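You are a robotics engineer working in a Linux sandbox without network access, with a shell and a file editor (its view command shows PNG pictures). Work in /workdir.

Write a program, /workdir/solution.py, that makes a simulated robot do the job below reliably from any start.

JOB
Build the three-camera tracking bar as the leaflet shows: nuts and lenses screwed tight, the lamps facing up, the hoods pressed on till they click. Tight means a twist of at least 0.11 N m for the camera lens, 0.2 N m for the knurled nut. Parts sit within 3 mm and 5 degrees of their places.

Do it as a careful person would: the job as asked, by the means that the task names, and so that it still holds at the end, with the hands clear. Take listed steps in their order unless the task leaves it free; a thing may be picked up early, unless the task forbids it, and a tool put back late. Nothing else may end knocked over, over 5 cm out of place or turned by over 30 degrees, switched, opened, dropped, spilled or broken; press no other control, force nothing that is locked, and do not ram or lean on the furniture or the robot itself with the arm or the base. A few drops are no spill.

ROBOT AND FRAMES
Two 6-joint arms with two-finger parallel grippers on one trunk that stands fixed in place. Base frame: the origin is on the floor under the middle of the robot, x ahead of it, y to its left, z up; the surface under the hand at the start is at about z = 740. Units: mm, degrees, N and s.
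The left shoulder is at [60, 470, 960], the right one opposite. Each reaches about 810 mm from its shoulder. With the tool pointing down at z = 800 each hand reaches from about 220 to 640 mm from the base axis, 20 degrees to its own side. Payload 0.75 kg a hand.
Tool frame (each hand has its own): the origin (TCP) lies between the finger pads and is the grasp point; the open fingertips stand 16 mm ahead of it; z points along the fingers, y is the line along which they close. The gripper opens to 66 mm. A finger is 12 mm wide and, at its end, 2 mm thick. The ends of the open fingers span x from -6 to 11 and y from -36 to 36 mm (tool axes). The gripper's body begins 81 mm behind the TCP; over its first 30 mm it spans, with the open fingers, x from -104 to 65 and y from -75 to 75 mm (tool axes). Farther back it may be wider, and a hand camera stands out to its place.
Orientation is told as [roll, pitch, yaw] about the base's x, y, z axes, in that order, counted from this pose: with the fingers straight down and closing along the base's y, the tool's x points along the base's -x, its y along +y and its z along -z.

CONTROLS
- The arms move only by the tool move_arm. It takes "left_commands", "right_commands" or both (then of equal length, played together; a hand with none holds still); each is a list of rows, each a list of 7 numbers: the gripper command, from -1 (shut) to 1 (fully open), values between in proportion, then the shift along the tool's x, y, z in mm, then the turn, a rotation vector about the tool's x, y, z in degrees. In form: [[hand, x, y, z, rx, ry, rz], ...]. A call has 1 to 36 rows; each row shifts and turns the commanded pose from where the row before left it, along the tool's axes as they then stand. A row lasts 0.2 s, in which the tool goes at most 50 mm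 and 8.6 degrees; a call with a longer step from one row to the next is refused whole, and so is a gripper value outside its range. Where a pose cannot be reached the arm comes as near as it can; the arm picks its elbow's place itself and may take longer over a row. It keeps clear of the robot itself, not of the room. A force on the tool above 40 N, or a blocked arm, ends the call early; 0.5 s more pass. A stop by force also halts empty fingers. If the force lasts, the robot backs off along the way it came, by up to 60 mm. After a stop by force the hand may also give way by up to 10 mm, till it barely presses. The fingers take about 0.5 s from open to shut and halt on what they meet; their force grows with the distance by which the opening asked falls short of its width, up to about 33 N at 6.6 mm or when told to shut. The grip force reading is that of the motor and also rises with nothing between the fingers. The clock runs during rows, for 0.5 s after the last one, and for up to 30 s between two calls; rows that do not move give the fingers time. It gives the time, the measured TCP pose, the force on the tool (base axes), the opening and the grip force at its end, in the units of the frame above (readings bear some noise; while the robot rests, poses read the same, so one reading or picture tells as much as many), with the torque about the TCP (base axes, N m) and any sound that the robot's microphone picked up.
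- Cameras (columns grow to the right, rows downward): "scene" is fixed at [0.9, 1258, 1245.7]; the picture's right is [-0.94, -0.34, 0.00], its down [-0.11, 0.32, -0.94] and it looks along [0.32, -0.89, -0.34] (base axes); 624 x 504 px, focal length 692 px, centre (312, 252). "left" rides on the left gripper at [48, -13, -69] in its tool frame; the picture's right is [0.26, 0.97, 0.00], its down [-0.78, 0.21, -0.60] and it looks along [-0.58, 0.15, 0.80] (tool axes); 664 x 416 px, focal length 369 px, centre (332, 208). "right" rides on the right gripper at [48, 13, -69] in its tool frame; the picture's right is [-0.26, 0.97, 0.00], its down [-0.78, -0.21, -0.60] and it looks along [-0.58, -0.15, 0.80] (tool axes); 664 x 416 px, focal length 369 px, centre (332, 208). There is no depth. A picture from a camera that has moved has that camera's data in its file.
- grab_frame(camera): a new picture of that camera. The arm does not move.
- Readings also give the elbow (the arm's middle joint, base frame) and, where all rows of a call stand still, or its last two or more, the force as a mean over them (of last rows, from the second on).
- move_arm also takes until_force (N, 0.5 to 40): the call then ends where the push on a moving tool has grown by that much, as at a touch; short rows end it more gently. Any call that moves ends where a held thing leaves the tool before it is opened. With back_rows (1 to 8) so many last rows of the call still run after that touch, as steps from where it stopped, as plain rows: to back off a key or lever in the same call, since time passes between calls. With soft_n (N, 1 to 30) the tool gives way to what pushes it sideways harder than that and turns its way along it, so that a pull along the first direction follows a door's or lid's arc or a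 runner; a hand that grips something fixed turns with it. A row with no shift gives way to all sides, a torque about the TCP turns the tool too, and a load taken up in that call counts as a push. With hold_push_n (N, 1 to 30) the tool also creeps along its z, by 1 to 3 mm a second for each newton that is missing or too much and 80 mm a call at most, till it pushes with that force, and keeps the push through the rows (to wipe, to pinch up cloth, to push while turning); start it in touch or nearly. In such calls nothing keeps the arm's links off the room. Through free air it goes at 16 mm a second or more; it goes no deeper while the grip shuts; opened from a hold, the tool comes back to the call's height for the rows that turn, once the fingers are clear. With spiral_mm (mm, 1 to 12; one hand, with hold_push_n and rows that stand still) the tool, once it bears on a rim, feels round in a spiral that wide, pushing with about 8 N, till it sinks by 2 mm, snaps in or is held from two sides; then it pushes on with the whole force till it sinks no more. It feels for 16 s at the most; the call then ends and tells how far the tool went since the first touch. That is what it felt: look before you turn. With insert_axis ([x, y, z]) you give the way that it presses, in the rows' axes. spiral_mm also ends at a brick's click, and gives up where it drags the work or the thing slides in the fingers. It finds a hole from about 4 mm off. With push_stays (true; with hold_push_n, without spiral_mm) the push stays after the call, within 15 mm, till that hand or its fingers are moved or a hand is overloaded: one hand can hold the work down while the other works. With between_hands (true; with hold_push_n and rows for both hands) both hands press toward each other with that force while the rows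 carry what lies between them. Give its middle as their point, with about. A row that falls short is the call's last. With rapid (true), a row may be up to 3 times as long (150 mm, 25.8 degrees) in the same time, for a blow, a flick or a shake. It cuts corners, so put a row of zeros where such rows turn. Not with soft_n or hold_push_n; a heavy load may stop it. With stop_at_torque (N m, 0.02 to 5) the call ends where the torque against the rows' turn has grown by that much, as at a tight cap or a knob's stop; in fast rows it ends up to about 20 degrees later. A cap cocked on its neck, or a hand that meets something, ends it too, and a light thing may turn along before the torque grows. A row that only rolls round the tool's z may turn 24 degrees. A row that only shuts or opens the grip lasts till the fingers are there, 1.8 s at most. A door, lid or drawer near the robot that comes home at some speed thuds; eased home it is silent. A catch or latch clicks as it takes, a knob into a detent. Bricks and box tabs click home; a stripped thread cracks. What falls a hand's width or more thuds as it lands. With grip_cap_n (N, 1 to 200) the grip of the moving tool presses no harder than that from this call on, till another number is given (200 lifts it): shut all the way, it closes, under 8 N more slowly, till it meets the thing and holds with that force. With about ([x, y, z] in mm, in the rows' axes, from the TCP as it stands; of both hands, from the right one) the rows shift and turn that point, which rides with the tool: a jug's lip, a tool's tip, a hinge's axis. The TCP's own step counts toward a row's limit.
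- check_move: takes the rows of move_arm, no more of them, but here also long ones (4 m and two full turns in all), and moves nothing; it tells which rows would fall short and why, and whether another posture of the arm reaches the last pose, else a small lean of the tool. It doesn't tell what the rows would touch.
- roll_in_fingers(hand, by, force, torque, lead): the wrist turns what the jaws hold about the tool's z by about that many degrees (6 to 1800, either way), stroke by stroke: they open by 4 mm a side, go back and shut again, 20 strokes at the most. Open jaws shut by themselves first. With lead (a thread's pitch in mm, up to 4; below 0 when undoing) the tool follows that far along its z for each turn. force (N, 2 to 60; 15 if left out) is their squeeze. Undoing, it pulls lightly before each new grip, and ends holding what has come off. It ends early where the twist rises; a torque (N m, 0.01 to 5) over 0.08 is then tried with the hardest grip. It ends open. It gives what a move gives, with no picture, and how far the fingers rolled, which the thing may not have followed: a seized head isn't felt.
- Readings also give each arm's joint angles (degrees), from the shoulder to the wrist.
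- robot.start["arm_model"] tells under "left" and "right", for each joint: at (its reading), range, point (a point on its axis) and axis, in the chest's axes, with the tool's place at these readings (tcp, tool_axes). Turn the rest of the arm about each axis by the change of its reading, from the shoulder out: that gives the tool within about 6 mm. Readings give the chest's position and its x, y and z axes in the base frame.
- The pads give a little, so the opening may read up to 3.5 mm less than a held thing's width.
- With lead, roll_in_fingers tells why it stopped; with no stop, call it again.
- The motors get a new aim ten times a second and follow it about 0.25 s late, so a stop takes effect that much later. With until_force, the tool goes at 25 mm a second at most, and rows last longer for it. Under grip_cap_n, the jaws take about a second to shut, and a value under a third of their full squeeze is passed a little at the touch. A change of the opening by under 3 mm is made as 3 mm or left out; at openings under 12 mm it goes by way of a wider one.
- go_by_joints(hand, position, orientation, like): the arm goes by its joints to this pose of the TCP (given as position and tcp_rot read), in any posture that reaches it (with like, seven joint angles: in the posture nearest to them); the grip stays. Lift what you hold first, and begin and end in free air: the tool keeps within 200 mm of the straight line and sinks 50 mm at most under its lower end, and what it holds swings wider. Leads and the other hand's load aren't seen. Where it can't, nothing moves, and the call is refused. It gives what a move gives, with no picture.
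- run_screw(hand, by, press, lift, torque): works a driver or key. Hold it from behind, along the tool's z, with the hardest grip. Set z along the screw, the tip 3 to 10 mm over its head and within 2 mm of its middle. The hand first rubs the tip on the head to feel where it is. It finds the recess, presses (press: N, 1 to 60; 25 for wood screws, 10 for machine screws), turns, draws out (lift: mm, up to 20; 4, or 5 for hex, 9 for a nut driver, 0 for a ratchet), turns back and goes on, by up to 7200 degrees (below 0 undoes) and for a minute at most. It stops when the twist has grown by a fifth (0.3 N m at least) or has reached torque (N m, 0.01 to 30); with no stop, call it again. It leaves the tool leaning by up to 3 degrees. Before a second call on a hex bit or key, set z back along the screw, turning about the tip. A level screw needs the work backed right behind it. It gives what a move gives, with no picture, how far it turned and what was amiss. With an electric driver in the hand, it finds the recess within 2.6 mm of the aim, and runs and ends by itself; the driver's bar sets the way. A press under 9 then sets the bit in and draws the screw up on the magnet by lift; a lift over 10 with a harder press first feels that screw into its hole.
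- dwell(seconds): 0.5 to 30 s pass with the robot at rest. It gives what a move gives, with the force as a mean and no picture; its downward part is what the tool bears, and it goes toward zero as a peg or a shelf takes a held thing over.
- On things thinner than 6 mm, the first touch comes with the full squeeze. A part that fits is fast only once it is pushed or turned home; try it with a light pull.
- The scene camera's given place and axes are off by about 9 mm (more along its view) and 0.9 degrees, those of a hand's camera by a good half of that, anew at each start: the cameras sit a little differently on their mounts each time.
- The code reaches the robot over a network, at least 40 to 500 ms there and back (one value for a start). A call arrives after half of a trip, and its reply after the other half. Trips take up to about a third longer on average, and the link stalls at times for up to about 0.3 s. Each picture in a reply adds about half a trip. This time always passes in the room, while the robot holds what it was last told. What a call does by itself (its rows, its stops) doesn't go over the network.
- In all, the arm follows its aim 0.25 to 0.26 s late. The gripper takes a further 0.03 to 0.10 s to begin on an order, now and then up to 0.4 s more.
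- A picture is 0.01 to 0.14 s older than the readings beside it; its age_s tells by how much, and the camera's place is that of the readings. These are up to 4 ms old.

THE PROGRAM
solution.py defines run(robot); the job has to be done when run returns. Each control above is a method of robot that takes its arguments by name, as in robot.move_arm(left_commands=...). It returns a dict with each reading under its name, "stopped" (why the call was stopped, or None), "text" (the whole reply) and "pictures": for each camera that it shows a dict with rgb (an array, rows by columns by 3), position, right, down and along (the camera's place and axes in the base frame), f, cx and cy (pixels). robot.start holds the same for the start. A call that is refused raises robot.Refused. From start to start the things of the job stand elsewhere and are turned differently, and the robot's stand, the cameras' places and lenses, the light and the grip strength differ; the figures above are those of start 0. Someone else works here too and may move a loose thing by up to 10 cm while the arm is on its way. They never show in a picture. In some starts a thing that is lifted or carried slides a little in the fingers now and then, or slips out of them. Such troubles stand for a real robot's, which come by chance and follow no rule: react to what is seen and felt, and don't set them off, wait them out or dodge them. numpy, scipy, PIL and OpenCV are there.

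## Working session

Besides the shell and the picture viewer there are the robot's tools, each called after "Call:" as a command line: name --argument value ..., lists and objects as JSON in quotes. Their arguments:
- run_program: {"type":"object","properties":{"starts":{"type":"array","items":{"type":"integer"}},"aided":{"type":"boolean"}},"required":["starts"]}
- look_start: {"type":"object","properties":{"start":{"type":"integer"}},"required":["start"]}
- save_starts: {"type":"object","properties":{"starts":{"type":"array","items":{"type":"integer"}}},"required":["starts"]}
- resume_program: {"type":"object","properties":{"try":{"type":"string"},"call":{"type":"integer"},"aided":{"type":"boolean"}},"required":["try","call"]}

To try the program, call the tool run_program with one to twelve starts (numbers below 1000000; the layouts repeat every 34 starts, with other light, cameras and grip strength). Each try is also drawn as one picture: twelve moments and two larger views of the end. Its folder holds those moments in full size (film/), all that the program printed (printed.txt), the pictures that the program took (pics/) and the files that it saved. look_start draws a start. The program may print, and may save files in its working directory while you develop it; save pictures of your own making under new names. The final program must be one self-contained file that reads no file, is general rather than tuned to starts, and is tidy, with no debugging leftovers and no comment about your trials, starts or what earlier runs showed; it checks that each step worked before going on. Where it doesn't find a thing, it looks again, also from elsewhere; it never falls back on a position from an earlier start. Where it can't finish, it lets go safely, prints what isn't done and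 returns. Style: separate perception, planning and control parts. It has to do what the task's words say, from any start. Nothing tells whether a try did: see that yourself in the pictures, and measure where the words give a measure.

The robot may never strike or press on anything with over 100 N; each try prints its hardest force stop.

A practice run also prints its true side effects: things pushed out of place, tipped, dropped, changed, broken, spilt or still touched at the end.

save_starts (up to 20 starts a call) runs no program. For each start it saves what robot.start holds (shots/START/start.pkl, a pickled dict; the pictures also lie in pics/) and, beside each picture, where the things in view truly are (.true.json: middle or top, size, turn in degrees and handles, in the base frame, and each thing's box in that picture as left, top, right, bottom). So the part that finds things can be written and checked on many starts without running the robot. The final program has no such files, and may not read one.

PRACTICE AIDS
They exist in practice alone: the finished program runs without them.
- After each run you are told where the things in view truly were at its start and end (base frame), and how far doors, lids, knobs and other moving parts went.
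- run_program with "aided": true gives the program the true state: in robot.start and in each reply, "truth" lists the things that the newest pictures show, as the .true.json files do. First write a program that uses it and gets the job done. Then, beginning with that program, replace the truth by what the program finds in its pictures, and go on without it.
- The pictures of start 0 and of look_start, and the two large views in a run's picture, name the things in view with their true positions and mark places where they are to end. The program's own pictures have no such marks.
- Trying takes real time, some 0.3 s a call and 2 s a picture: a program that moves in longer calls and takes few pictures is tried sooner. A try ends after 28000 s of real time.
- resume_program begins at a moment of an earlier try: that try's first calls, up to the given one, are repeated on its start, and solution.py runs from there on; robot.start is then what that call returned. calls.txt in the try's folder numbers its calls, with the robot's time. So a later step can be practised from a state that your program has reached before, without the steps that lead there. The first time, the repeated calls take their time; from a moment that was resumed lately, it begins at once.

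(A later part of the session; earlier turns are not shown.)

```bash
cd /workdir && cat src/e_finding.py src/h_arm.py
```

```text
from b_kinematics import *
from d_parts import *
# ======================================================================================
# Perception: finding things in a picture
# ======================================================================================

GOOD_SUPPORT = 0.66


def on_table(x, y, yaw):
    return frame(turn_about(Z, yaw), (x, y, TABLE))


def blobs(mask, least=12):
    """Middle, area and mask of each connected patch."""
    count, labels, stats, middles = cv2.connectedComponentsWithStats(mask.astype(np.uint8))
    return [(middles[i], stats[i, cv2.CC_STAT_AREA], labels == i) for i in range(1, count)
            if stats[i, cv2.CC_STAT_AREA] >= least]


def outline(picture, shape, pose, margin=0):
    """The pixels that a shape covers, holes included."""
    return picture.covered([carry(pose, body.corners()) for body, _ in shape.solids], margin)


def sight(picture, shape, guess, doubt, axes=np.eye(3), slide=0.0, hidden_by=(), reaches=(8, 5, 3, 3)):
    """Fits a shape near a pose; guess and result are in the base frame, doubt is along axes, slide in mm."""
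    back, own = inverse(picture.pose), np.kron(np.eye(2), guess[:3, :3].T @ axes)
    distance = max(shape.distance(inverse(back @ guess)[None, :3, 3])[0], 60)
    reaches = [round(reach * max(1, 110 / distance)) for reach in reaches]
    fit = fit_shape(picture, shape, back @ guess, own @ doubt @ own.T, int(slide * picture.f / distance), reaches,
                    [(other, back @ pose) for other, pose in hidden_by])
    fit.pose, fit.distance = picture.pose @ fit.pose, distance
    return fit


def lamps(picture, pose):
    """1 if a ring at this pose shows lamps on its top, -1 if it lacks them, 0 if its top is not in view."""
    points = carry(pose, [18 * level(angle) + 10.5 * Z for angle in range(0, 360, 3)])
    pixels = picture.pixels_of(points).clip(-9, 9999)
    pixels = pixels[picture.usable(pixels)]
    if len(pixels) < 50 or angle_between(picture.pose[:3, 3] - pose[:3, 3], pose[:3, 2]) > 72:
        return 0
    light = picture.sample(pixels[None])[0, :, LIGHT]
    peaks = light - ndimage.grey_opening(light, 9, mode="wrap")
    return 1 if np.mean(peaks > 0.15 * np.percentile(light, 25)) > 0.2 else -1


def merit(picture, kind, fit):
    """For choosing between fits of a part."""
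    if kind.long:
        return fit.support * max(30, 10 + fit.lengthwise)
    return fit.support * fit.count ** 0.25 * (1 + 0.2 * lamps(picture, fit.pose) if kind is RING else 1)


def patches(picture, kind, mask, floor):
    """The pixel, place and mask of each patch that is about as large as a part of this kind on that floor."""
    for middle, area, patch in blobs(mask, 40):
        place = picture.on_plane(middle, floor + kind.height * (0.85 if kind.colour is silver else 0.5))
        distance = np.linalg.norm(place - picture.pose[:3, 3])
        if over_table(place) and distance < 520 and 0.2 < area * (distance / picture.f / kind.width) ** 2 < 3.5:
            yield middle, place, patch


def stands_out(picture, kind, fit, patch, wanted):
    """Whether a fit covers its patch and has bare table around it."""
    inside = outline(picture, kind.shape, fit.pose, 2)
    around = grown(inside, 10) & ~inside & wanted
    return inside[patch].mean() > 0.7 and bare(picture)[around].sum() >= 0.6 * around.sum()


def find_small(picture, kind, wanted, hidden_by):
    """Fits a part of this kind, resting on the table as such parts do, to each patch of its colour."""
    for _, place, patch in patches(picture, kind, kind.colour(picture) & wanted, TABLE):
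        fit = max((sight(picture, kind.shape, kind.resting(place, rotation), spread((8, 8, 2), (0.4, 0.4, 25)),
                         slide=14, hidden_by=hidden_by) for rotation in kind.attitudes(kind.tilts)),
                  key=lambda fit: merit(picture, kind, fit) * min(fit.share, 0.7))
        if fit.support > GOOD_SUPPORT and fit.share > 0.6 and stands_out(picture, kind, fit, patch, wanted):
            yield fit


def tumbled_fits(picture, kind, pixel, floor, hidden_by):
    """Fits of a part that shows at this pixel and touches that floor, from all attitudes."""
    for rotation in kind.attitudes((0, 45, 90) if kind is HOOD else (0, 45, 90, 135, 180)):
        rise = carry(kind.resting(Z, rotation, floor), kind.height / 2 * Z)[2]
        yield sight(picture, kind.shape, kind.resting(picture.on_plane(pixel, rise), rotation, floor),
                    spread((8, 8, 5), (15, 15, 25)), slide=12, hidden_by=hidden_by, reaches=(10, 8, 5, 3, 3))


def find_long(picture, shape, colour, height, wanted, hidden_by):
    """Fits the cover or the bar to a long patch of its colour, of which one end must be in view."""
    length, fits = np.ptp(shape.points[:, 0]), []
    for _, _, patch in blobs(colour(picture) & wanted, 1500):
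        points = picture.on_plane(np.argwhere(patch)[::5, ::-1], TABLE + height)
        if over_table(points).mean() < 0.8:
            continue
        middle, sides, angle = cv2.minAreaRect(np.float32(points[:, :2]))
        pose = on_table(*middle, 90 + wrap(angle + 90 * (sides[1] > sides[0]) - 90, 180))
        for end in (-1, 1) if 130 < max(sides) < length + 90 else ():
            fits.append(sight(picture, shape, pose @ shift(x=end * (length - max(sides)) / 2),
                              spread((12, 12, 2), (0.4, 0.4, 6)), slide=20, hidden_by=hidden_by,
                              reaches=(12, 8, 5, 3, 3)))
    fits = [fit for fit in fits if fit.support > 0.82 and fit.share > 0.4 and sum(fit.ends) > 5 + len(fit.ends) / 2]
    return max(fits, key=lambda fit: fit.support ** 3 * fit.share, default=None)


def find_chassis(picture):
    """Fits the bare chassis from pairs of its green boards; needs only a rough camera pose."""
    eye, fits = picture.pose[:3, 3], []
    boards = [picture.on_plane(middle, TABLE + 11.6)
              for middle, _, patch in blobs((picture.tints[GREEN] > 0.08) & picture.free, 40)
              if red(picture)[grown(patch, 5) & ~patch].mean() > 0.2]
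    for a, b in itertools.combinations(sorted(boards, key=lambda point: point[1]), 2):
        for first, second in zip(BOARDS, BOARDS[1:]):
            scale = (second - first) / np.linalg.norm(b - a)
            if 0.8 < scale < 1.25:
                guess = frame(turn_about(Z, heading(b - a)), eye + scale * (a - eye)) @ shift(-first, 0, -11.6)
                fits.append(fit_shape(picture, CHASSIS.shape, inverse(picture.pose) @ guess,
                                      spread(15, 5), reaches=(14, 9, 5, 3, 3)))
    fits = [fit for fit in fits if fit.support > 0.75 and fit.count > 150]
    return max(fits, key=lambda fit: fit.support ** 3 * fit.count, default=None)


def find_fingers(picture, mount, opening):
    """Fits the finger tips, which tells how the camera really sits on the hand."""
    picture = copy.copy(picture)
    picture.free = np.ones_like(picture.free)
    doubt = adjoint(mount) @ spread((4, 4, 8), 0.3) @ adjoint(mount).T
    fit = fit_shape(picture, fingers_shape(opening), inverse(mount), doubt, reaches=(60, 40, 25, 12, 6, 3, 3))
    return fit if fit.support > 0.8 else None


def misfit(fit, pose, noise):
    """How far a pose in the camera's frame is from a fit, in standard deviations."""
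    covariance = np.linalg.inv(4 * fit.information + 1e-6 * np.eye(6)) + noise
    return np.linalg.solve(np.linalg.cholesky(covariance), step_of(inverse(fit.pose) @ pose))


class Calibration:
    """What an arm's readings leave out: each joint's offset and the camera's true place on the hand."""

    def __init__(self, chain, given_mount):
        self.chain, self.given_mount = chain, given_mount
        self.finger_fits, self.sightings = [], []
        self.set(np.zeros(12))

    DOUBT = np.r_[np.radians([1.2, 0.8, 0.8, 3, 1.5, 4]), 4, 4, 8, np.radians([0.35] * 3)]

    def set(self, values):
        self.values, self.offsets, self.mount = values, values[:6], self.given_mount @ nudge(values[6:])

    def tool(self, joints):
        return self.chain.pose(joints + self.offsets)

    def misfits(self, places):
        """All misfits of this arm's pictures, with the chassis at these places."""
        found = [self.values / self.DOUBT]
        found += [misfit(fit, inverse(self.mount), spread(0.3, 0.1)) for fit in self.finger_fits]
        for joints, fit, place in self.sightings:
            lever = adjoint(inverse(self.mount @ fit.pose))
            seen = inverse(self.tool(joints) @ self.mount) @ places[place]
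            found.append(misfit(fit, seen, lever @ spread(0.7, 0.25) @ lever.T))
        return np.concatenate(found)


def calibrate(calibrations):
    """Adjusts the arms' calibrations together, so that all their views of the chassis agree."""
    starts = {}
    for calibration in calibrations:
        for joints, fit, place in calibration.sightings:
            pose = calibration.tool(joints) @ calibration.mount @ fit.pose
            starts[place] = (*pose[:2, 3], heading(pose[:3, 0]))
    scale = np.r_[np.tile(Calibration.DOUBT, len(calibrations)), np.ones(3 * len(starts))]

    def misfits(values):
        own, shared = np.split(values * scale, [12 * len(calibrations)])
        places = {place: on_table(*value) for place, value in zip(starts, shared.reshape(-1, 3))}
        for calibration, value in zip(calibrations, own.reshape(-1, 12)):
            calibration.set(value)
        return np.concatenate([calibration.misfits(places) for calibration in calibrations])

    values = np.concatenate([calibration.values for calibration in calibrations] + list(starts.values())) / scale
    return misfits(optimize.least_squares(misfits, values, loss="soft_l1", f_scale=2.0, max_nfev=20).x)
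from g_plan import *
# ======================================================================================
# Control: the arms
# ======================================================================================

ROW_SHIFT, ROW_TURN, ROW_ROLL, ROWS_PER_CALL = 46.0, 8.0, 23.9, 36
FRICTION_BAND = np.radians([0.33, 0.62, 0.36, 0.08, 0.03, 0.1])       # how far each joint trails its aim
STIFFNESS = np.degrees([1200, 3600, 3300, 1200, 1200, 500])           # of each joint, N mm per radian
FULL_GRIP = 200
SHOULDER = 1                 # of the joints
SIDEWAYS = [0, 1, 5]         # of a six-vector: what leaves the height and the tilt alone


class Setback(Exception):
    """A step did not go as planned; the job looks again and tries anew."""


def eased(length):
    """Fractions of a way that takes length rows at full speed, with a gentle start and end."""
    count = max(2, int(np.ceil(length)) + 3)
    speeds = np.minimum(np.minimum(np.arange(count) + 1.0, np.arange(count, 0, -1) - 0.5) / 2.5, 1.0)
    return np.cumsum(speeds) / speeds.sum()


def rows_between(a, b, speed=ROW_SHIFT, swing=ROW_TURN):
    step = step_of(inverse(a) @ b)
    return max(np.linalg.norm(step[:3]) / speed, np.degrees(np.linalg.norm(step[3:])) / swing)


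class Arm:
    """One arm with its hand and camera. Poses are true poses: the calibration is applied here.

    A joint only moves once its aim leads it by more than its friction band, so every move is
    planned as a path of joint angles, one for each row, and each joint's aim is put ahead by that band.
    """

    def __init__(self, rig, side):
        start = rig.robot.start
        self.rig, self.side, self.sign = rig, side, 1 if side == "left" else -1
        self.chain = Chain(start["arm_model"][side], frame(np.transpose(start["chest axes"]), start["chest position"]))
        self.read(start)
        mount = inverse(self.chain.pose(self.joints)) @ camera_pose(start["pictures"][side])
        self.calibration = Calibration(self.chain, mount)
        self.aim, self.grip = self.joints, FULL_OPENING
        self.load, self.held = None, None        # the part carried, and its pose in the tool frame

    def read(self, reply):
        told = frame(orientation(*reply[self.side + "_tcp_rot"]), reply[self.side + "_position"])
        self.joints = self.chain.nearest(told, self.chain.angles(reply[self.side + "_joint angles"]))
        self.opening = reply[self.side + "_opening"]
        self.twist = -told[:3, 2] @ reply[self.side + "_moment"]

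    @property
    def pose(self):
        return self.calibration.tool(self.joints)

    @property
    def other(self):
        return self.rig.arms[self.sign > 0]

    @property
    def focus(self):
        """The point of the tool frame that has to be exact: the foot of the part carried, else the TCP."""
        return self.held[:3, 3] if self.load else np.zeros(3)

    @property
    def jacobian(self):
        """How the joints move the focus and turn the tool."""
        pose, jacobian = self.chain.pose_and_jacobian(self.joints + self.calibration.offsets)
        jacobian[:3] += np.cross(jacobian[3:].T, pose[:3, :3] @ self.focus).T
        return jacobian

    def gap(self, goal):
        """The shift of the focus and the turn, in the base's axes, that take the tool to a pose."""
        now = self.pose
        return np.r_[carry(goal, self.focus) - carry(now, self.focus), rotvec_of(goal[:3, :3] @ now[:3, :3].T)]

    def posture(self, pose):
        joints = self.chain.posture(pose)
        return None if joints is None else joints - self.calibration.offsets

    def joints_for(self, pose, near):
        return self.chain.nearest(pose, near + self.calibration.offsets) - self.calibration.offsets

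    def look(self):
        shot = self.rig.robot.grab_frame(camera=self.side)["pictures"][self.side]
        self.joints = self.chain.nearest(camera_pose(shot) @ inverse(self.calibration.given_mount), self.joints)
        hulls = [hull for arm in self.rig.arms for hull in finger_hulls(arm.pose, arm.opening)]
        return Picture(shot, self.pose @ self.calibration.mount, hulls + [carry(self.other.pose, HAND_HULL)])

    # Paths and rows

    def line(self, joints, goal, speed=ROW_SHIFT, swing=ROW_TURN):
        path, start = [joints], self.calibration.tool(joints)
        for part in eased(rows_between(start, goal, speed, swing)):
            path.append(self.joints_for(between(start, goal, part), path[-1]))
        return path[1:]

    def arc(self, start, goal, speed):
        marks = [self.chain.pose(joints) for joints in np.linspace(start, goal, 9)]
        length = 8 * max(rows_between(a, b, speed) for a, b in zip(marks, marks[1:]))
        return [start + part * (goal - start) for part in eased(length)]

    def aims(self, path):
        """The aims that draw the joints along a path against their friction."""
        lead, passed, aims = np.clip(self.aim - self.joints, -FRICTION_BAND, FRICTION_BAND), self.joints, []
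        for joints in path:
            moves = np.abs(joints - passed) > np.radians(0.03)
            lead = np.where(moves, np.sign(joints - passed) * FRICTION_BAND, lead)
            passed = np.where(moves, joints, passed)
            aims.append(joints + lead)
        return aims

    def play(self, aims, **options):
        steps, before = [], self.chain.pose(self.aim)
        for aim in aims:
            pose = self.chain.pose(aim)
            marks = [between(before, pose, part) for part in np.linspace(0, 1, int(rows_between(before, pose, 49, 8.5)) + 2)]
            steps += [step_of(inverse(a) @ b) for a, b in zip(marks, marks[1:])]
            before = pose
        stopped = self.send([(*step[:3], *np.degrees(step[3:])) for step in steps], aims[-1], **options)
        if stopped:
            raise Setback(stopped)

    def send(self, steps, aim, **options):
        """Sends the steps that lead to this aim, and returns why they were stopped, if they were."""
        rows = np.c_[np.full(len(steps), 2 * self.grip / FULL_OPENING - 1), steps].tolist()
        for first in range(0, len(rows), ROWS_PER_CALL):
            stopped = self.rig.move(**{self.side + "_commands": rows[first:first + ROWS_PER_CALL]}, **options)
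            if stopped:
                self.aim = self.joints
                return stopped
        self.aim = aim
        return None

    def follow(self, path, free=True):
        """Goes along a path. In free air no joint then is farther from its aim than its band."""
        self.play(self.aims(path + path[-1:]))
        if free:
            self.aim = self.joints + np.clip(self.aim - self.joints, -FRICTION_BAND, FRICTION_BAND)

    # Moves

    def glide(self, goal, speed=ROW_SHIFT, swing=ROW_TURN, free=True):
        self.follow(self.line(self.joints, goal, speed, swing), free)

    def wrist_step(self, x, y, yaw):
        """The turn of the wrist's joints that shifts the tool sideways and turns it about the vertical."""
        return np.r_[np.zeros(3), np.linalg.lstsq(self.jacobian[SIDEWAYS, 3:], (x, y, yaw), rcond=None)[0]]

    def settle(self, goal, within=0.5, tries=5):
        """Brings the tool to a nearby pose. The big joints move in jerks, so the wrist does the last bit."""
        for _ in range(tries):
            gap, jacobian = self.gap(goal), self.jacobian
            step = self.wrist_step(*gap[SIDEWAYS])
            left = gap - jacobian @ step
            if abs(left[2]) > 2.5 or np.linalg.norm(left[3:]) > np.radians(1.1):
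                step = self.joints_for(goal, self.joints) - self.joints
            elif np.linalg.norm(gap[:2]) < within and abs(gap[5]) < np.radians(0.7 * within):
                return
            length = rows_between(self.pose, self.calibration.tool(self.joints + 0.85 * step), 5, 2) - 1
            self.follow([self.joints + 0.85 * part * step for part in eased(length)])

    def sink(self, goal, stride, force):
        """Lowers the tool to a pose under it by the shoulder alone, while the wrist keeps it over that pose.

        It stops where it is held up with about that force. True if it has got there.
        """
        heights = [np.inf] * 3
        for _ in range(30):
            gap, jacobian = self.gap(goal), self.jacobian
            lever, lead = -jacobian[2, SHOULDER], self.aim[SHOULDER] - self.joints[SHOULDER]
            push = max(0.0, lead - FRICTION_BAND[SHOULDER]) * STIFFNESS[SHOULDER] / lever
            if gap[2] > -1.2 or push > force or heights[-3] + gap[2] < 0.7:
                break
            heights.append(-gap[2])
            step = np.eye(6)[SHOULDER] * min(stride if push < 2 else 3, max(2, 0.5 - gap[2])) / lever
            step += self.wrist_step(*(gap - jacobian @ step * (0.7 if push < 2 else 0.3))[SIDEWAYS])
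            aim = self.joints + step + np.sign(step) * FRICTION_BAND - push * jacobian[2] / STIFFNESS
            self.ease_to(aim, 3 + int(stride / 5))
        return self.gap(goal)[2] > -2.2

    def haul(self, goal):
        """Drags what the fingers hold to a pose, and pulls harder for as long as it lags."""
        self.glide(goal, speed=12, swing=1.5, free=False)
        for _ in range(4):
            lag = self.gap(goal)[:3] * (1, 1, 0)
            if np.linalg.norm(lag) < 3:
                return
            step = self.joints_for(moved(self.pose, unit(lag) * min(12, np.linalg.norm(lag))), self.joints) - self.joints
            self.ease_to(self.aim + 0.9 * step, 5)

    def ease_to(self, aim, rows):
        self.play([self.aim + part * (aim - self.aim) for part in np.arange(1, rows + 1) / rows])

    def pressing_aim(self, force):
        """The aim at which the tool, held up where it is, pushes straight down with that force."""
        torques = -force * self.jacobian[2]
        return self.joints + torques / STIFFNESS + FRICTION_BAND * np.clip(torques / (60 * force), -1, 1)

    def press(self, force):
        self.ease_to(self.pressing_aim(force), 5)

    def wiggle(self, goal, force, radius, lever):
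        """Presses and feels round the place over a pose for a hole, turning to and fro by as much at that lever."""
        aim = self.pressing_aim(force) + self.wrist_step(*self.gap(goal)[SIDEWAYS].clip(-3, 3))
        angles = np.linspace(0, 4 * np.pi, 17)
        sizes = radius * np.minimum(1, np.minimum(angles, angles[::-1]) / 1.5)
        self.play([aim + size * self.wrist_step(np.cos(angle), np.sin(angle), np.sin(2.5 * angle) / lever)
                   for angle, size in zip(angles, sizes)])

    def relax(self):
        """Takes the push off the tool."""
        self.play([(self.aim + self.joints) / 2, self.joints])

    @property
    def roll(self):
        """The last joint's angle in degrees, counted the way that screws in."""
        return self.chain.handedness * np.degrees(self.joints[5])

    def roll_to(self, angle, rate=ROW_ROLL, **options):
        """Turns the last joint to this roll. True if it was stopped."""
        by = angle - self.chain.handedness * np.degrees(self.aim[5])
        count = int(abs(by) / rate) + 1
        steps = [(0, 0, 0, 0, 0, by / count)] * count + [(0,) * 6]
        return bool(self.send(steps, np.r_[self.aim[:5], self.chain.handedness * np.radians(angle)], **options))

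    def open_to(self, opening):
        self.grip = min(opening, FULL_OPENING)
        self.play([self.aim] * 3)

    def close(self, force=FULL_GRIP):
        self.grip = 0.0
        self.play([self.aim] * 5, grip_cap_n=force)


class Rig:
    """The robot with both of its arms, and whether its microphone has heard a part click home."""

    def __init__(self, robot):
        self.robot, self.clicked = robot, False
        self.arms = Arm(self, "left"), Arm(self, "right")

    def move(self, **arguments):
        try:
            reply = self.robot.move_arm(**arguments)
        except self.robot.Refused as refusal:
            raise Setback(f"a move was refused: {refusal}") from refusal
        for arm in self.arms:
            arm.read(reply)
        self.clicked |= any(line.startswith("heard") and ("snap" in line or "click" in line)
                            for line in reply["text"].splitlines())
        return reply["stopped"] or next((name for name in reply if "out of reach" in name), None)
```

```bash
cd /workdir && cat dev/lab.py dev/hooks.py dev/m6.py dev/e.py tools/build.py
```

```text
"offline access to saved job states"
import sys,pickle,json,glob,os,time;sys.path.insert(0,'/workdir/src')
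from j_job import *
import j_job
from PIL import Image
np.set_printoptions(precision=1,suppress=True,linewidth=220)
SH={k.name:k for k in (CHASSIS,COVER,*SMALL_KINDS)};SH.update({k.name+'.s':k.shape for k in list(SH.values())})
class U(pickle.Unpickler):
    def persistent_load(s,k): return None if k=='robot' else getattr(j_job,k[6:]) if k.startswith('class ') else SH[k]
def state(run,n,d='state'): return U(open(f'/workdir/runs/{run}/{d}/{n}.pkl','rb')).load()
def shot(path):
    s=json.load(open(path+'.json'));s['rgb']=np.array(Image.open(path+'.png').convert('RGB'));return s
def picture(arm,s):
    arm.joints=arm.chain.nearest(camera_pose(s)@inverse(arm.calibration.given_mount),arm.posture(camera_pose(s)@inverse(arm.calibration.given_mount)))
    return Picture(s,arm.pose@arm.calibration.mount,finger_hulls(arm.pose,arm.opening))
def overlay(s,pic,items,name,k=2,crop=None):
    im=cv2.resize(s['rgb'][...,::-1],None,fx=k,fy=k,interpolation=cv2.INTER_CUBIC);back=inverse(pic.pose)
    for shape,pose,hid in items:
        e=Edges(pic,shape,back@pose,[(a,back@b) for a,b in hid])
        if not len(e.pixels): continue
        o,c=e.match(3)
        for p,ok in zip(e.pixels,(abs(o)<1.3)&(c>.3)): cv2.circle(im,tuple(np.round(((p+.5)*k-.5)*16).astype(int)),20,(0,255,255) if ok else (255,0,255),-1,cv2.LINE_AA,4)
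    if crop: im=im[crop[1]*k:crop[3]*k,crop[0]*k:crop[2]*k]
    cv2.imwrite(name,im)
def looked(run,n):
    "job, arm, needed, shot, picture of a logged look (state from just before it)"
    job,arm,needed=state(run,n,'looks');s,truth=pickle.load(open(f'/workdir/runs/{run}/looks/s{n}.pkl','rb'))
    class R:
        def grab_frame(_,camera): return {'pictures':{camera:s}}
    job.rig.robot=R();job.truth=truth
    return job,arm,needed,s
def rebuilt(job):
    "the bar's composite shape anew, after the shapes have changed"
    w=job.world;w.bar.shape=chassis_shape();w.__dict__.setdefault('open_slots',[]);w.__dict__.setdefault('disturbed',set());job.planner.__dict__.setdefault('used_spots',[]);[(s.__dict__.setdefault('turned',0),s.__dict__.setdefault('slack',3)) for s in sum(job.steps,[])]
    for p in w.parts: p.shape=p.kind.shape
    for slot in w.fitted: w.bar.shape.include(slot.kind.shape,np.array([slot.x,0,slot.seat]))
    return job
def replay(run,n):
    job,arm,needed,s=looked(run,n);rebuilt(job);fits=[]
    import f_world,i_skills,e_finding
    def spy(*a,**k):
        f=e_finding.sight(*a,**k);fits.append(f);return f
    f_world.sight=i_skills.sight=spy;err=None
    try: job.skills.look(arm,*needed)
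    except Setback as e: err=str(e)
    for t in job.world.things: t.fit=next((f for f in fits if f.pose is t.pose),None)
    return job,arm,needed,s,err,fits
def truth_of(job,t):
    c=[x for x in job.truth if x['name'].split()[-1]==t.kind.name.split()[-1]]
    return min(c,key=lambda x:np.linalg.norm(np.array(x['centre'][:2])-t.middle[:2])) if c else None
def looks(run,pattern=''):
    import re
    return [int(n) for n,rest in re.findall(r'look (\d+) \w (.*)',open(f'/workdir/runs/{run}/out.txt').read()) if re.search(pattern,rest)]
# ---- development hooks (not part of the final program) ----
import pickle as _pk, time as _time, traceback as _tb, os as _os
np.set_printoptions(precision=1,suppress=True,linewidth=220)
class _D: f=None;n=0;t=0;truth=[];pic=0;job=None;reply=None;t0=_time.time()
def say(*a):
    _D.f=_D.f or open('out.txt','w');print(*a,file=_D.f,flush=True)
class _Robot:
    def __init__(s,r): s.r=r;s.start=r.start;s.Refused=r.Refused
    def __getattr__(s,n):
        def f(**k):
            _D.n+=1;r=getattr(s.r,n)(**k);_D.t=r.get('t',_D.t)
            if n=='grab_frame': _D.truth=r.get('truth') or [];_os.makedirs('looks',exist_ok=True);_pk.dump((r['pictures'][k['camera']],_D.truth),open(f'looks/s{_D.n}.pkl','wb'))
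            else: _D.reply=r
            h=[l for l in r['text'].split('\n') if l.startswith('heard')]
            h+=[l[:200] for l in r['text'].split('\n') if 'out of reach' in l]
            if h or r.get('stopped'): say('      !!',_D.n,h,(r.get('stopped') or '')[:100])
            return r
        return f
def _tr(thing):
    k=thing.kind.name.split()[-1];c=[t for t in _D.truth if t['name'].split()[-1]==k]
    if not c or thing.pose is None: return None
    return min(c,key=lambda t:np.linalg.norm(np.array(t['centre'][:2])-thing.middle[:2]))
def _desc(thing):
    if thing.pose is None: return thing.kind.name+' lost'
    t=_tr(thing);s=f"{thing.kind.name.split()[-1]}{'' if thing.fresh else '(stale)'} s{getattr(thing,'support',0):.2f} {thing.middle} y{heading(thing.pose[:3,2 if thing.lying else 0]):.1f} t{thing.tilt:.1f}"
    return s+(f" |T {t['centre']} y{t['yaw']} t{t['tilt']}" if t else '')
def _snap(pic,tag,things):
    _D.pic+=1;im=(255*(pic.colour[...,::-1]*.72).clip(0,1)**.7).astype('uint8').copy();back=inverse(pic.pose)
    for th in things:
        if th.pose is None: continue
        e=Edges(pic,th.shape,back@th.pose,[(s,back@p) for s,p in _D.job.world.in_front(pic,th)])
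        for p in e.pixels: cv2.circle(im,tuple(np.round(p*16).astype(int)),8,(0,255,255) if th.fresh else (255,0,255),-1,cv2.LINE_AA,4)
    cv2.putText(im,f'{_D.n} {tag}',(4,16),0,.55,(255,0,0),2);cv2.imwrite(f'd{_D.n:04d}.jpg',im)
def _wrap(cls,name,before=None,after=None):
    old=getattr(cls,name)
    def new(s,*a,**k):
        if before: before(s,*a,**k)
        r=old(s,*a,**k)
        if after: after(s,r,*a,**k)
        return r
    setattr(cls,name,new)
_notice=World.notice
def _n(w,pic,held=None):
    before=list(w.things);_notice(w,pic,held);_D.last=pic
    for t in before:
        if t not in w.things: say('    - gone',_desc(t))
    for t in w.things:
        if t not in before: say('    + new',_desc(t))
World.notice=_n
_sight=sight
def sight(picture,shape,guess,*a,**k):
    f=_sight(picture,shape,guess,*a,**k);_D.fits.append((f.pose,f.support));return f
_D.fits=[]
_look=Skills.look
def _l(s,arm,*needed):
    _D.fits=[];_D.last=None;_os.makedirs('looks',exist_ok=True);v,s.planner.views=s.planner.views,[]
    with open(f'looks/{_D.n+1}.pkl','wb') as f: _P(f).dump((_D.job,arm,needed))
    s.planner.views=v
    try: _look(s,arm,*needed)
    finally:
        if _D.last is not None:
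            for t in s.world.things:
                t.support=next((v for p,v in _D.fits if p is t.pose),0)
            H=s.holder;shown=list(dict.fromkeys([*needed,*([arm.load] if arm.load else [])]))
            say(f'    look {_D.n} {arm.side[0]}',' ; '.join(map(_desc,shown)))
            b=s.world.bar
            for t in shown:
                if t is not b and b in shown and b.pose is not None:
                    r=inverse(b.pose)@t.pose;T,B=_tr(t),_tr(b);x=''
                    if T and B:
                        d=np.array(T['centre'])-B['centre'];x=f"T {b.pose[:3,:3].T[:2,:2]@d[:2]} {T['foot_top_z'][0]-740}"
                    say('         rel',r[:3,3],f'tilt {angle_between(r[:3,2],Z):.1f} yaw {wrap(heading(r[:3,0]),t.kind.period or 1e-3):.2f}',x,*(['held',H.held[:3,3],f'open {H.opening}'] if H and t is H.load else []))
            _snap(_D.last,_tb.extract_stack()[-2].name,s.world.things)
Skills.look=_l
def _force(a): return np.array(_D.reply[a.side+'_ft_force'])
_wrap(Skills,'make',lambda s,m:say(f'  MOVE {m.grasp.arm.side} {m.grasp.thing.kind.name} {m.grasp.thing.middle} lean {m.grasp.lean} twist {m.grasp.twist} yaw {heading(m.grasp.planned[:3,1])-90:.0f} ->',('slot',m.slot.x) if m.slot else 'drag' if m.drags else 'down',m.grasp.thing.at(m.tool@m.grasp.held).middle,f'yaw {heading(m.tool[:3,1])-90:.0f}'))
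_wrap(Skills,'take',after=lambda s,r,g:say('    taken open',g.arm.opening,'off',step_of(inverse(g.tool())@g.arm.pose)[:3],'F',_force(g.arm)))
_wrap(Skills,'fasten',lambda s,p,slot:say('  FASTEN',p.kind.name,slot.x))
def _h(a):
    b=_D.job.world.bar
    return (inverse(b.pose)@a.pose@(a.held if a.load else np.eye(4)))[:3,3] if b.pose is not None else ''
_wrap(Arm,'press',lambda a,f:setattr(_D,'h',_h(a)),lambda a,r,f:say(f'      press {f}',_D.h,'->',_h(a),'F',_force(a)))
_wrap(Arm,'wiggle',after=lambda a,r,g,f,rad,l:say(f'      wiggle {rad} ->',_h(a),'F',_force(a)))
def _sk(a,*x): _D.tr=[_h(a)]
_wrap(Arm,'sink',_sk,lambda a,r,g,st,f:(say(f'      sink {r}',*_D.tr,'F',_force(a)),setattr(_D,'tr',None)))
_D.tr=None
_wrap(Arm,'ease_to',after=lambda a,*x:_D.tr is not None and _D.tr.append(_h(a)))
_J=open('joints.txt','w')
def _send(a,r,steps,aim,**k):
    st=[f.name for f in _tb.extract_stack() if f.name not in('new','_send','send','play','follow','run','_run','build','<module>','_l')][-3:]
    _J.write(f"{_D.n} {a.side[0]} {'.'.join(st):32s} n{len(steps)} q {np.array2string(np.degrees(a.joints),precision=2)} lead {np.array2string(np.degrees(aim-a.joints),precision=2)} p {a.pose[:3,3]} F {_force(a)} o {a.opening}\n");_J.flush()
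_wrap(Arm,'send',after=_send)
_wrap(Arm,'settle',lambda a,*x,**k:setattr(_D,'n0',_D.n),lambda a,r,g,*x,**k:say(f'      settle {_D.n-_D.n0} calls',a.pose[:3,3]-g[:3,3]))
def _r(a,r,angle,*x,**k):
    if angle>0: say(f'      stroke {a.roll:.0f} stop {r} twist {a.twist:.2f}',_h(a),'F',_force(a),a.opening)
    elif angle>-STROKE: _D.tw.append((round(float(a.twist),2),a.opening))
_D.tw=[]
_wrap(Arm,'roll_to',after=_r)
_wrap(Skills,'tighten',lambda *a:setattr(_D,'tw',[]),lambda s,r,a,slot,fr:say(f'      tighten {r:.2f} idle',np.array2string(fr,precision=2),'net',[round(x[0]-y,2) for x,y in zip(_D.tw,fr.tolist())],[x[1] for x in _D.tw],_h(a)))
_wrap(Arm,'close',lambda a,*x:setattr(_D,'h',_h(a)),lambda a,r,*x:x and say('      close',_D.h,'->',_h(a),a.opening))
_SHARED={k.name:k for k in (CHASSIS,COVER,*SMALL_KINDS)};_SHARED.update({k.name+'.s':k.shape for k in list(_SHARED.values())})
class _P(_pk.Pickler):
    def persistent_id(s,o):
        if isinstance(o,_Robot): return 'robot'
        if isinstance(o,type) and globals().get(o.__name__) is o and o.__module__==Job.__module__: return 'class '+o.__name__
        return next((k for k,v in _SHARED.items() if v is o),None) if isinstance(o,(Kind,Shape)) else None
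def _adv(job,slots):
    say(f'== call {_D.n} t {_D.t:.0f} real {_time.time()-_D.t0:.0f} step {slots[0].kind.name} x{len(slots)} missing',[k.name for k in job.world.missing()])
    _os.makedirs('state',exist_ok=True)
    with open(f'state/{_D.n}.pkl','wb') as f: _P(f).dump(job)
    if _D.n>GUARD[2] or _time.time()-_D.t0>GUARD[3] or _os.path.exists('/workdir/STOP') or slots[0].kind.name==GUARD[4]: raise _Abort
_wrap(Job,'advance',_adv)
class _Abort(BaseException): pass
_D.sb=0;_D.row=0
def _rec(j):
    say('  SETBACK',_tb.format_exc().strip().split('\n')[-1][:200]);_D.sb+=1;_D.row+=1
    if _D.sb>=GUARD[0] or _D.row>=GUARD[1]: raise _Abort
_wrap(Job,'recover',_rec)
_wrap(Job,'record',lambda *a:setattr(_D,'row',0))
def _cal(j,r):
    for a in j.rig.arms: say('cal',a.side,len(a.calibration.finger_fits),[(f.count,round(f.support,2),p) for _,f,p in a.calibration.sightings],np.degrees(a.calibration.offsets),a.calibration.values[6:9])
_wrap(Job,'calibrate',after=_cal)
_run=run
def run(robot):
    robot=_Robot(robot)
    try:
        if RESUME:
            class U(_pk.Unpickler):
                def persistent_load(s,k): return robot if k=='robot' else globals()[k[6:]] if k.startswith('class ') else _SHARED[k]
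            job=U(open(f'/workdir/runs/{RESUME[0]}/state/{RESUME[1]}.pkl','rb')).load();_D.job=job;_D.n=int(RESUME[1])
            for a,b in zip(sum(job.steps,[]),sum(leaflet(),[])): a.__dict__.update({**b.__dict__,'turned':a.turned})
            Job.__init__=lambda s,r:setattr(s,'__dict__',job.__dict__);Job.calibrate=lambda s:None
        else: _wrap(Job,'__init__',after=lambda j,r,x:setattr(_D,'job',j))
        _run(robot)
    except _Abort: say('ABORT');print('dev abort')
    except BaseException:
        say(_tb.format_exc());raise
    finally: say(f'END calls {_D.n} t {_D.t:.0f} real {_time.time()-_D.t0:.0f}')
from lab import *
import re
for run in sys.argv[1:]:
    for n in re.findall(r'look (\d+) [^\n]*\n  SETBACK[^\n]*otherwise',open(f'/workdir/runs/{run}/out.txt').read()):
        job,arm,needed,s,err,fits=replay(run,int(n));g=job.planner.failed[-1];tool=g.tool();st=step_of(inverse(g.planned)@tool);T=truth_of(job,g.thing)
        print(run[-2:],n,g.thing.kind.name,'lean',g.lean,'shift',st[:3],'turn',np.degrees(st[3:]),f'tilt {g.origin.tilt:.0f}->{g.thing.tilt:.0f} T{T["tilt"]} from {g.origin.seen_from:.0f} stretch {arm.chain.stretch(tool):.0f} room {job.planner.room(tool,hand_spheres(arm,g.opening),g.thing):.1f}',err or '')
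import re
def sub(f,a,b,n=1):
    p='/workdir/src/'+f;s=open(p).read();assert s.count(a)>=1,(f,a[:60]);assert n!=1 or s.count(a)==1,(f,a[:60],s.count(a));open(p,'w').write(s.replace(a,b))
def cut(f,start,end,new):
    p='/workdir/src/'+f;s=open(p).read();i=s.index(start);j=s.index(end,i) if end else len(s);open(p,'w').write(s[:i]+new+s[j:])
"python tools/build.py [dev [RUN CALL]] -> solution.py"
import glob,os,re,sys
HEAD=open('/workdir/src/head.txt').read()
parts=[]
for f in sorted(glob.glob('/workdir/src/[a-z]_*.py')):
    lines=[l for l in open(f).read().split('\n') if not re.match(r'(from \S+ import|import) ',l)]
    parts.append('\n'.join(lines).strip('\n'))
text=HEAD+'\n\n'+'\n\n\n'.join(parts)+'\n'
if len(sys.argv)>1:
    text+='\n\nRESUME=%r\nGUARD=%s\n'%(sys.argv[2:] or None,os.environ.get('G',"(9,4,2200,4500,'')"))+open('/workdir/dev/hooks.py').read()
if os.environ.get('M'): text+='MISCHIEF=%s\n'%os.environ['M']+open('/workdir/dev/mischief.py').read()
open('/workdir/solution.py','w').write(text);compile(text,'solution.py','exec');print(text.count('\n'),'lines')
```

```bash
cd /workdir/dev && grep -h '!!' ../runs/035_start*/out.txt | sed 's/^ *!! [0-9]* //' | sort | uniq -c | sort -rn | head -12; timeout 550 python m6.py $(cd ../runs; ls -d 035_start*) 2>&1 | cut -c1-170
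```

```text
     27 ['heard: snap'] 
      2 [] stopped in row 7 (right hand): the force on the tool passed its limit at 40 N (the readings are from
      2 [] stopped in row 13 (left hand): the held thing left the tool; the commanded pose is now the measured 
      1 [] stopped in row 9 (left hand): the held thing left the tool; the commanded pose is now the measured o
      1 [] stopped in row 7 (right hand): the held thing left the tool; the commanded pose is now the measured 
      1 [] stopped in row 7 (left hand): the force on the tool passed its limit at 40 N (the readings are from 
      1 [] stopped in row 6 (right hand): the force on the tool passed its limit at 49 N (the readings are from
      1 [] stopped in row 6 (right hand): the force on the tool passed its limit at 40 N (the readings are from
      1 [] stopped in row 5 (left hand): the force on the tool passed its limit at 40 N (the readings are from 
      1 [] stopped in row 3 (right hand): the force on the tool passed its limit at 43 N (the readings are from
      1 [] stopped in row 13 (left hand): the torque grew by the amount asked; the commanded pose is now the me
      1 ['heard: thud'] stopped in row 6 (left hand): the held thing left the tool; the commanded pose is now the measured o
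60 529 lens lean 10 shift [ 6.4 -0.6 17.2] turn [  -2.  -180.     0.3] tilt 90->90 T90 from 279 stretch 653 room -280.4 
60 605 lens lean -20 shift [ 9.1 -0.7 15.7] turn [ -6.4 179.9  -2.3] tilt 90->90 T90 from 328 stretch 537 room -267.5 
70 989 lamp ring lean -40 shift [-18.6  -2.4  17.5] turn [137.9  -3.1 115.7] tilt 180->0 T0 from 239 stretch 618 room -239.6 
71 1002 lamp ring lean -30 shift [15.4  7.4 17.9] turn [ -55.  -143.8   91.7] tilt 90->90 T90 from 123 stretch 533 room -98.8 
71 1005 lamp ring lean -30 shift [14.6 -2.1 16.2] turn [  53.8 -144.4  -92.9] tilt 90->90 T90 from 107 stretch 619 room -98.6 
71 1007 lamp ring lean -20 shift [14.3  8.5 13.9] turn [ -37.  -144.3  100.7] tilt 90->90 T90 from 108 stretch 556 room -103.7 
71 1009 lamp ring lean 45 shift [-2.8  6.  16.7] turn [-76.9 143.7 -74.2] tilt 90->90 T90 from 107 stretch 618 room -102.0 
77 484 lens lean -30 shift [ 9.9 -2.3 19.7] turn [  -0.8 -180.    -0.4] tilt 90->90 T90 from 280 stretch 579 room -253.2 
77 487 lens lean -30 shift [12.6 -0.1 16.7] turn [   0.3 -180.     0.2] tilt 90->90 T90 from 107 stretch 592 room -250.8 
77 518 lens lean -40 shift [-9.6 -5.8  0.3] turn [ 12.7  30.9 176.6] tilt 180->89 T90 from 97 stretch 614 room 7.0 
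77 663 lens lean 0 shift [ 3.2 -0.1 14.7] turn [  1.9 162.2  -0.3] tilt 162->1 T0 from 101 stretch 728 room -267.3 
77 680 lens lean -30 shift [13.6 -0.2 19.5] turn [   0.1 -180.     0.1] tilt 90->90 T90 from 346 stretch 696 room -250.7 
77 686 lens lean -30 shift [13.2 -0.2 21.1] turn [   0.1 -180.     0.1] tilt 90->90 T90 from 106 stretch 786 room -251.7 
77 877 lens lean 0 shift [ 6.6 -4.   0.4] turn [ -0.   -0.  112.1] tilt 0->1 T0 from 100 stretch 416 room 24.4 
80 70 camera lean 20 shift [ 8.1 -4.1 15.8] turn [ -4.  177.7  20.7] tilt 64->114 T90 from 282 stretch 600 room -256.1 
80 73 camera lean 45 shift [ 9.9 -3.8 22. ] turn [ 100.8 -119.   -58.3] tilt 114->90 T90 from 109 stretch 638 room -265.6 
80 660 lens lean -30 shift [ 8.6 -2.2 20.4] turn [  -7.  -179.8   -4. ] tilt 90->90 T90 from 247 stretch 681 room -251.3 
80 1000 lamp ring lean -40 shift [-16.9   3.6  18.9] turn [137.7 -10.  115.5] tilt 180->0 T0 from 227 stretch 642 room -243.8 
81 500 lens lean -20 shift [16.1  0.4 18.1] turn [  -2.  -180.    -0.7] tilt 90->90 T90 from 102 stretch 684 room -267.7 
```

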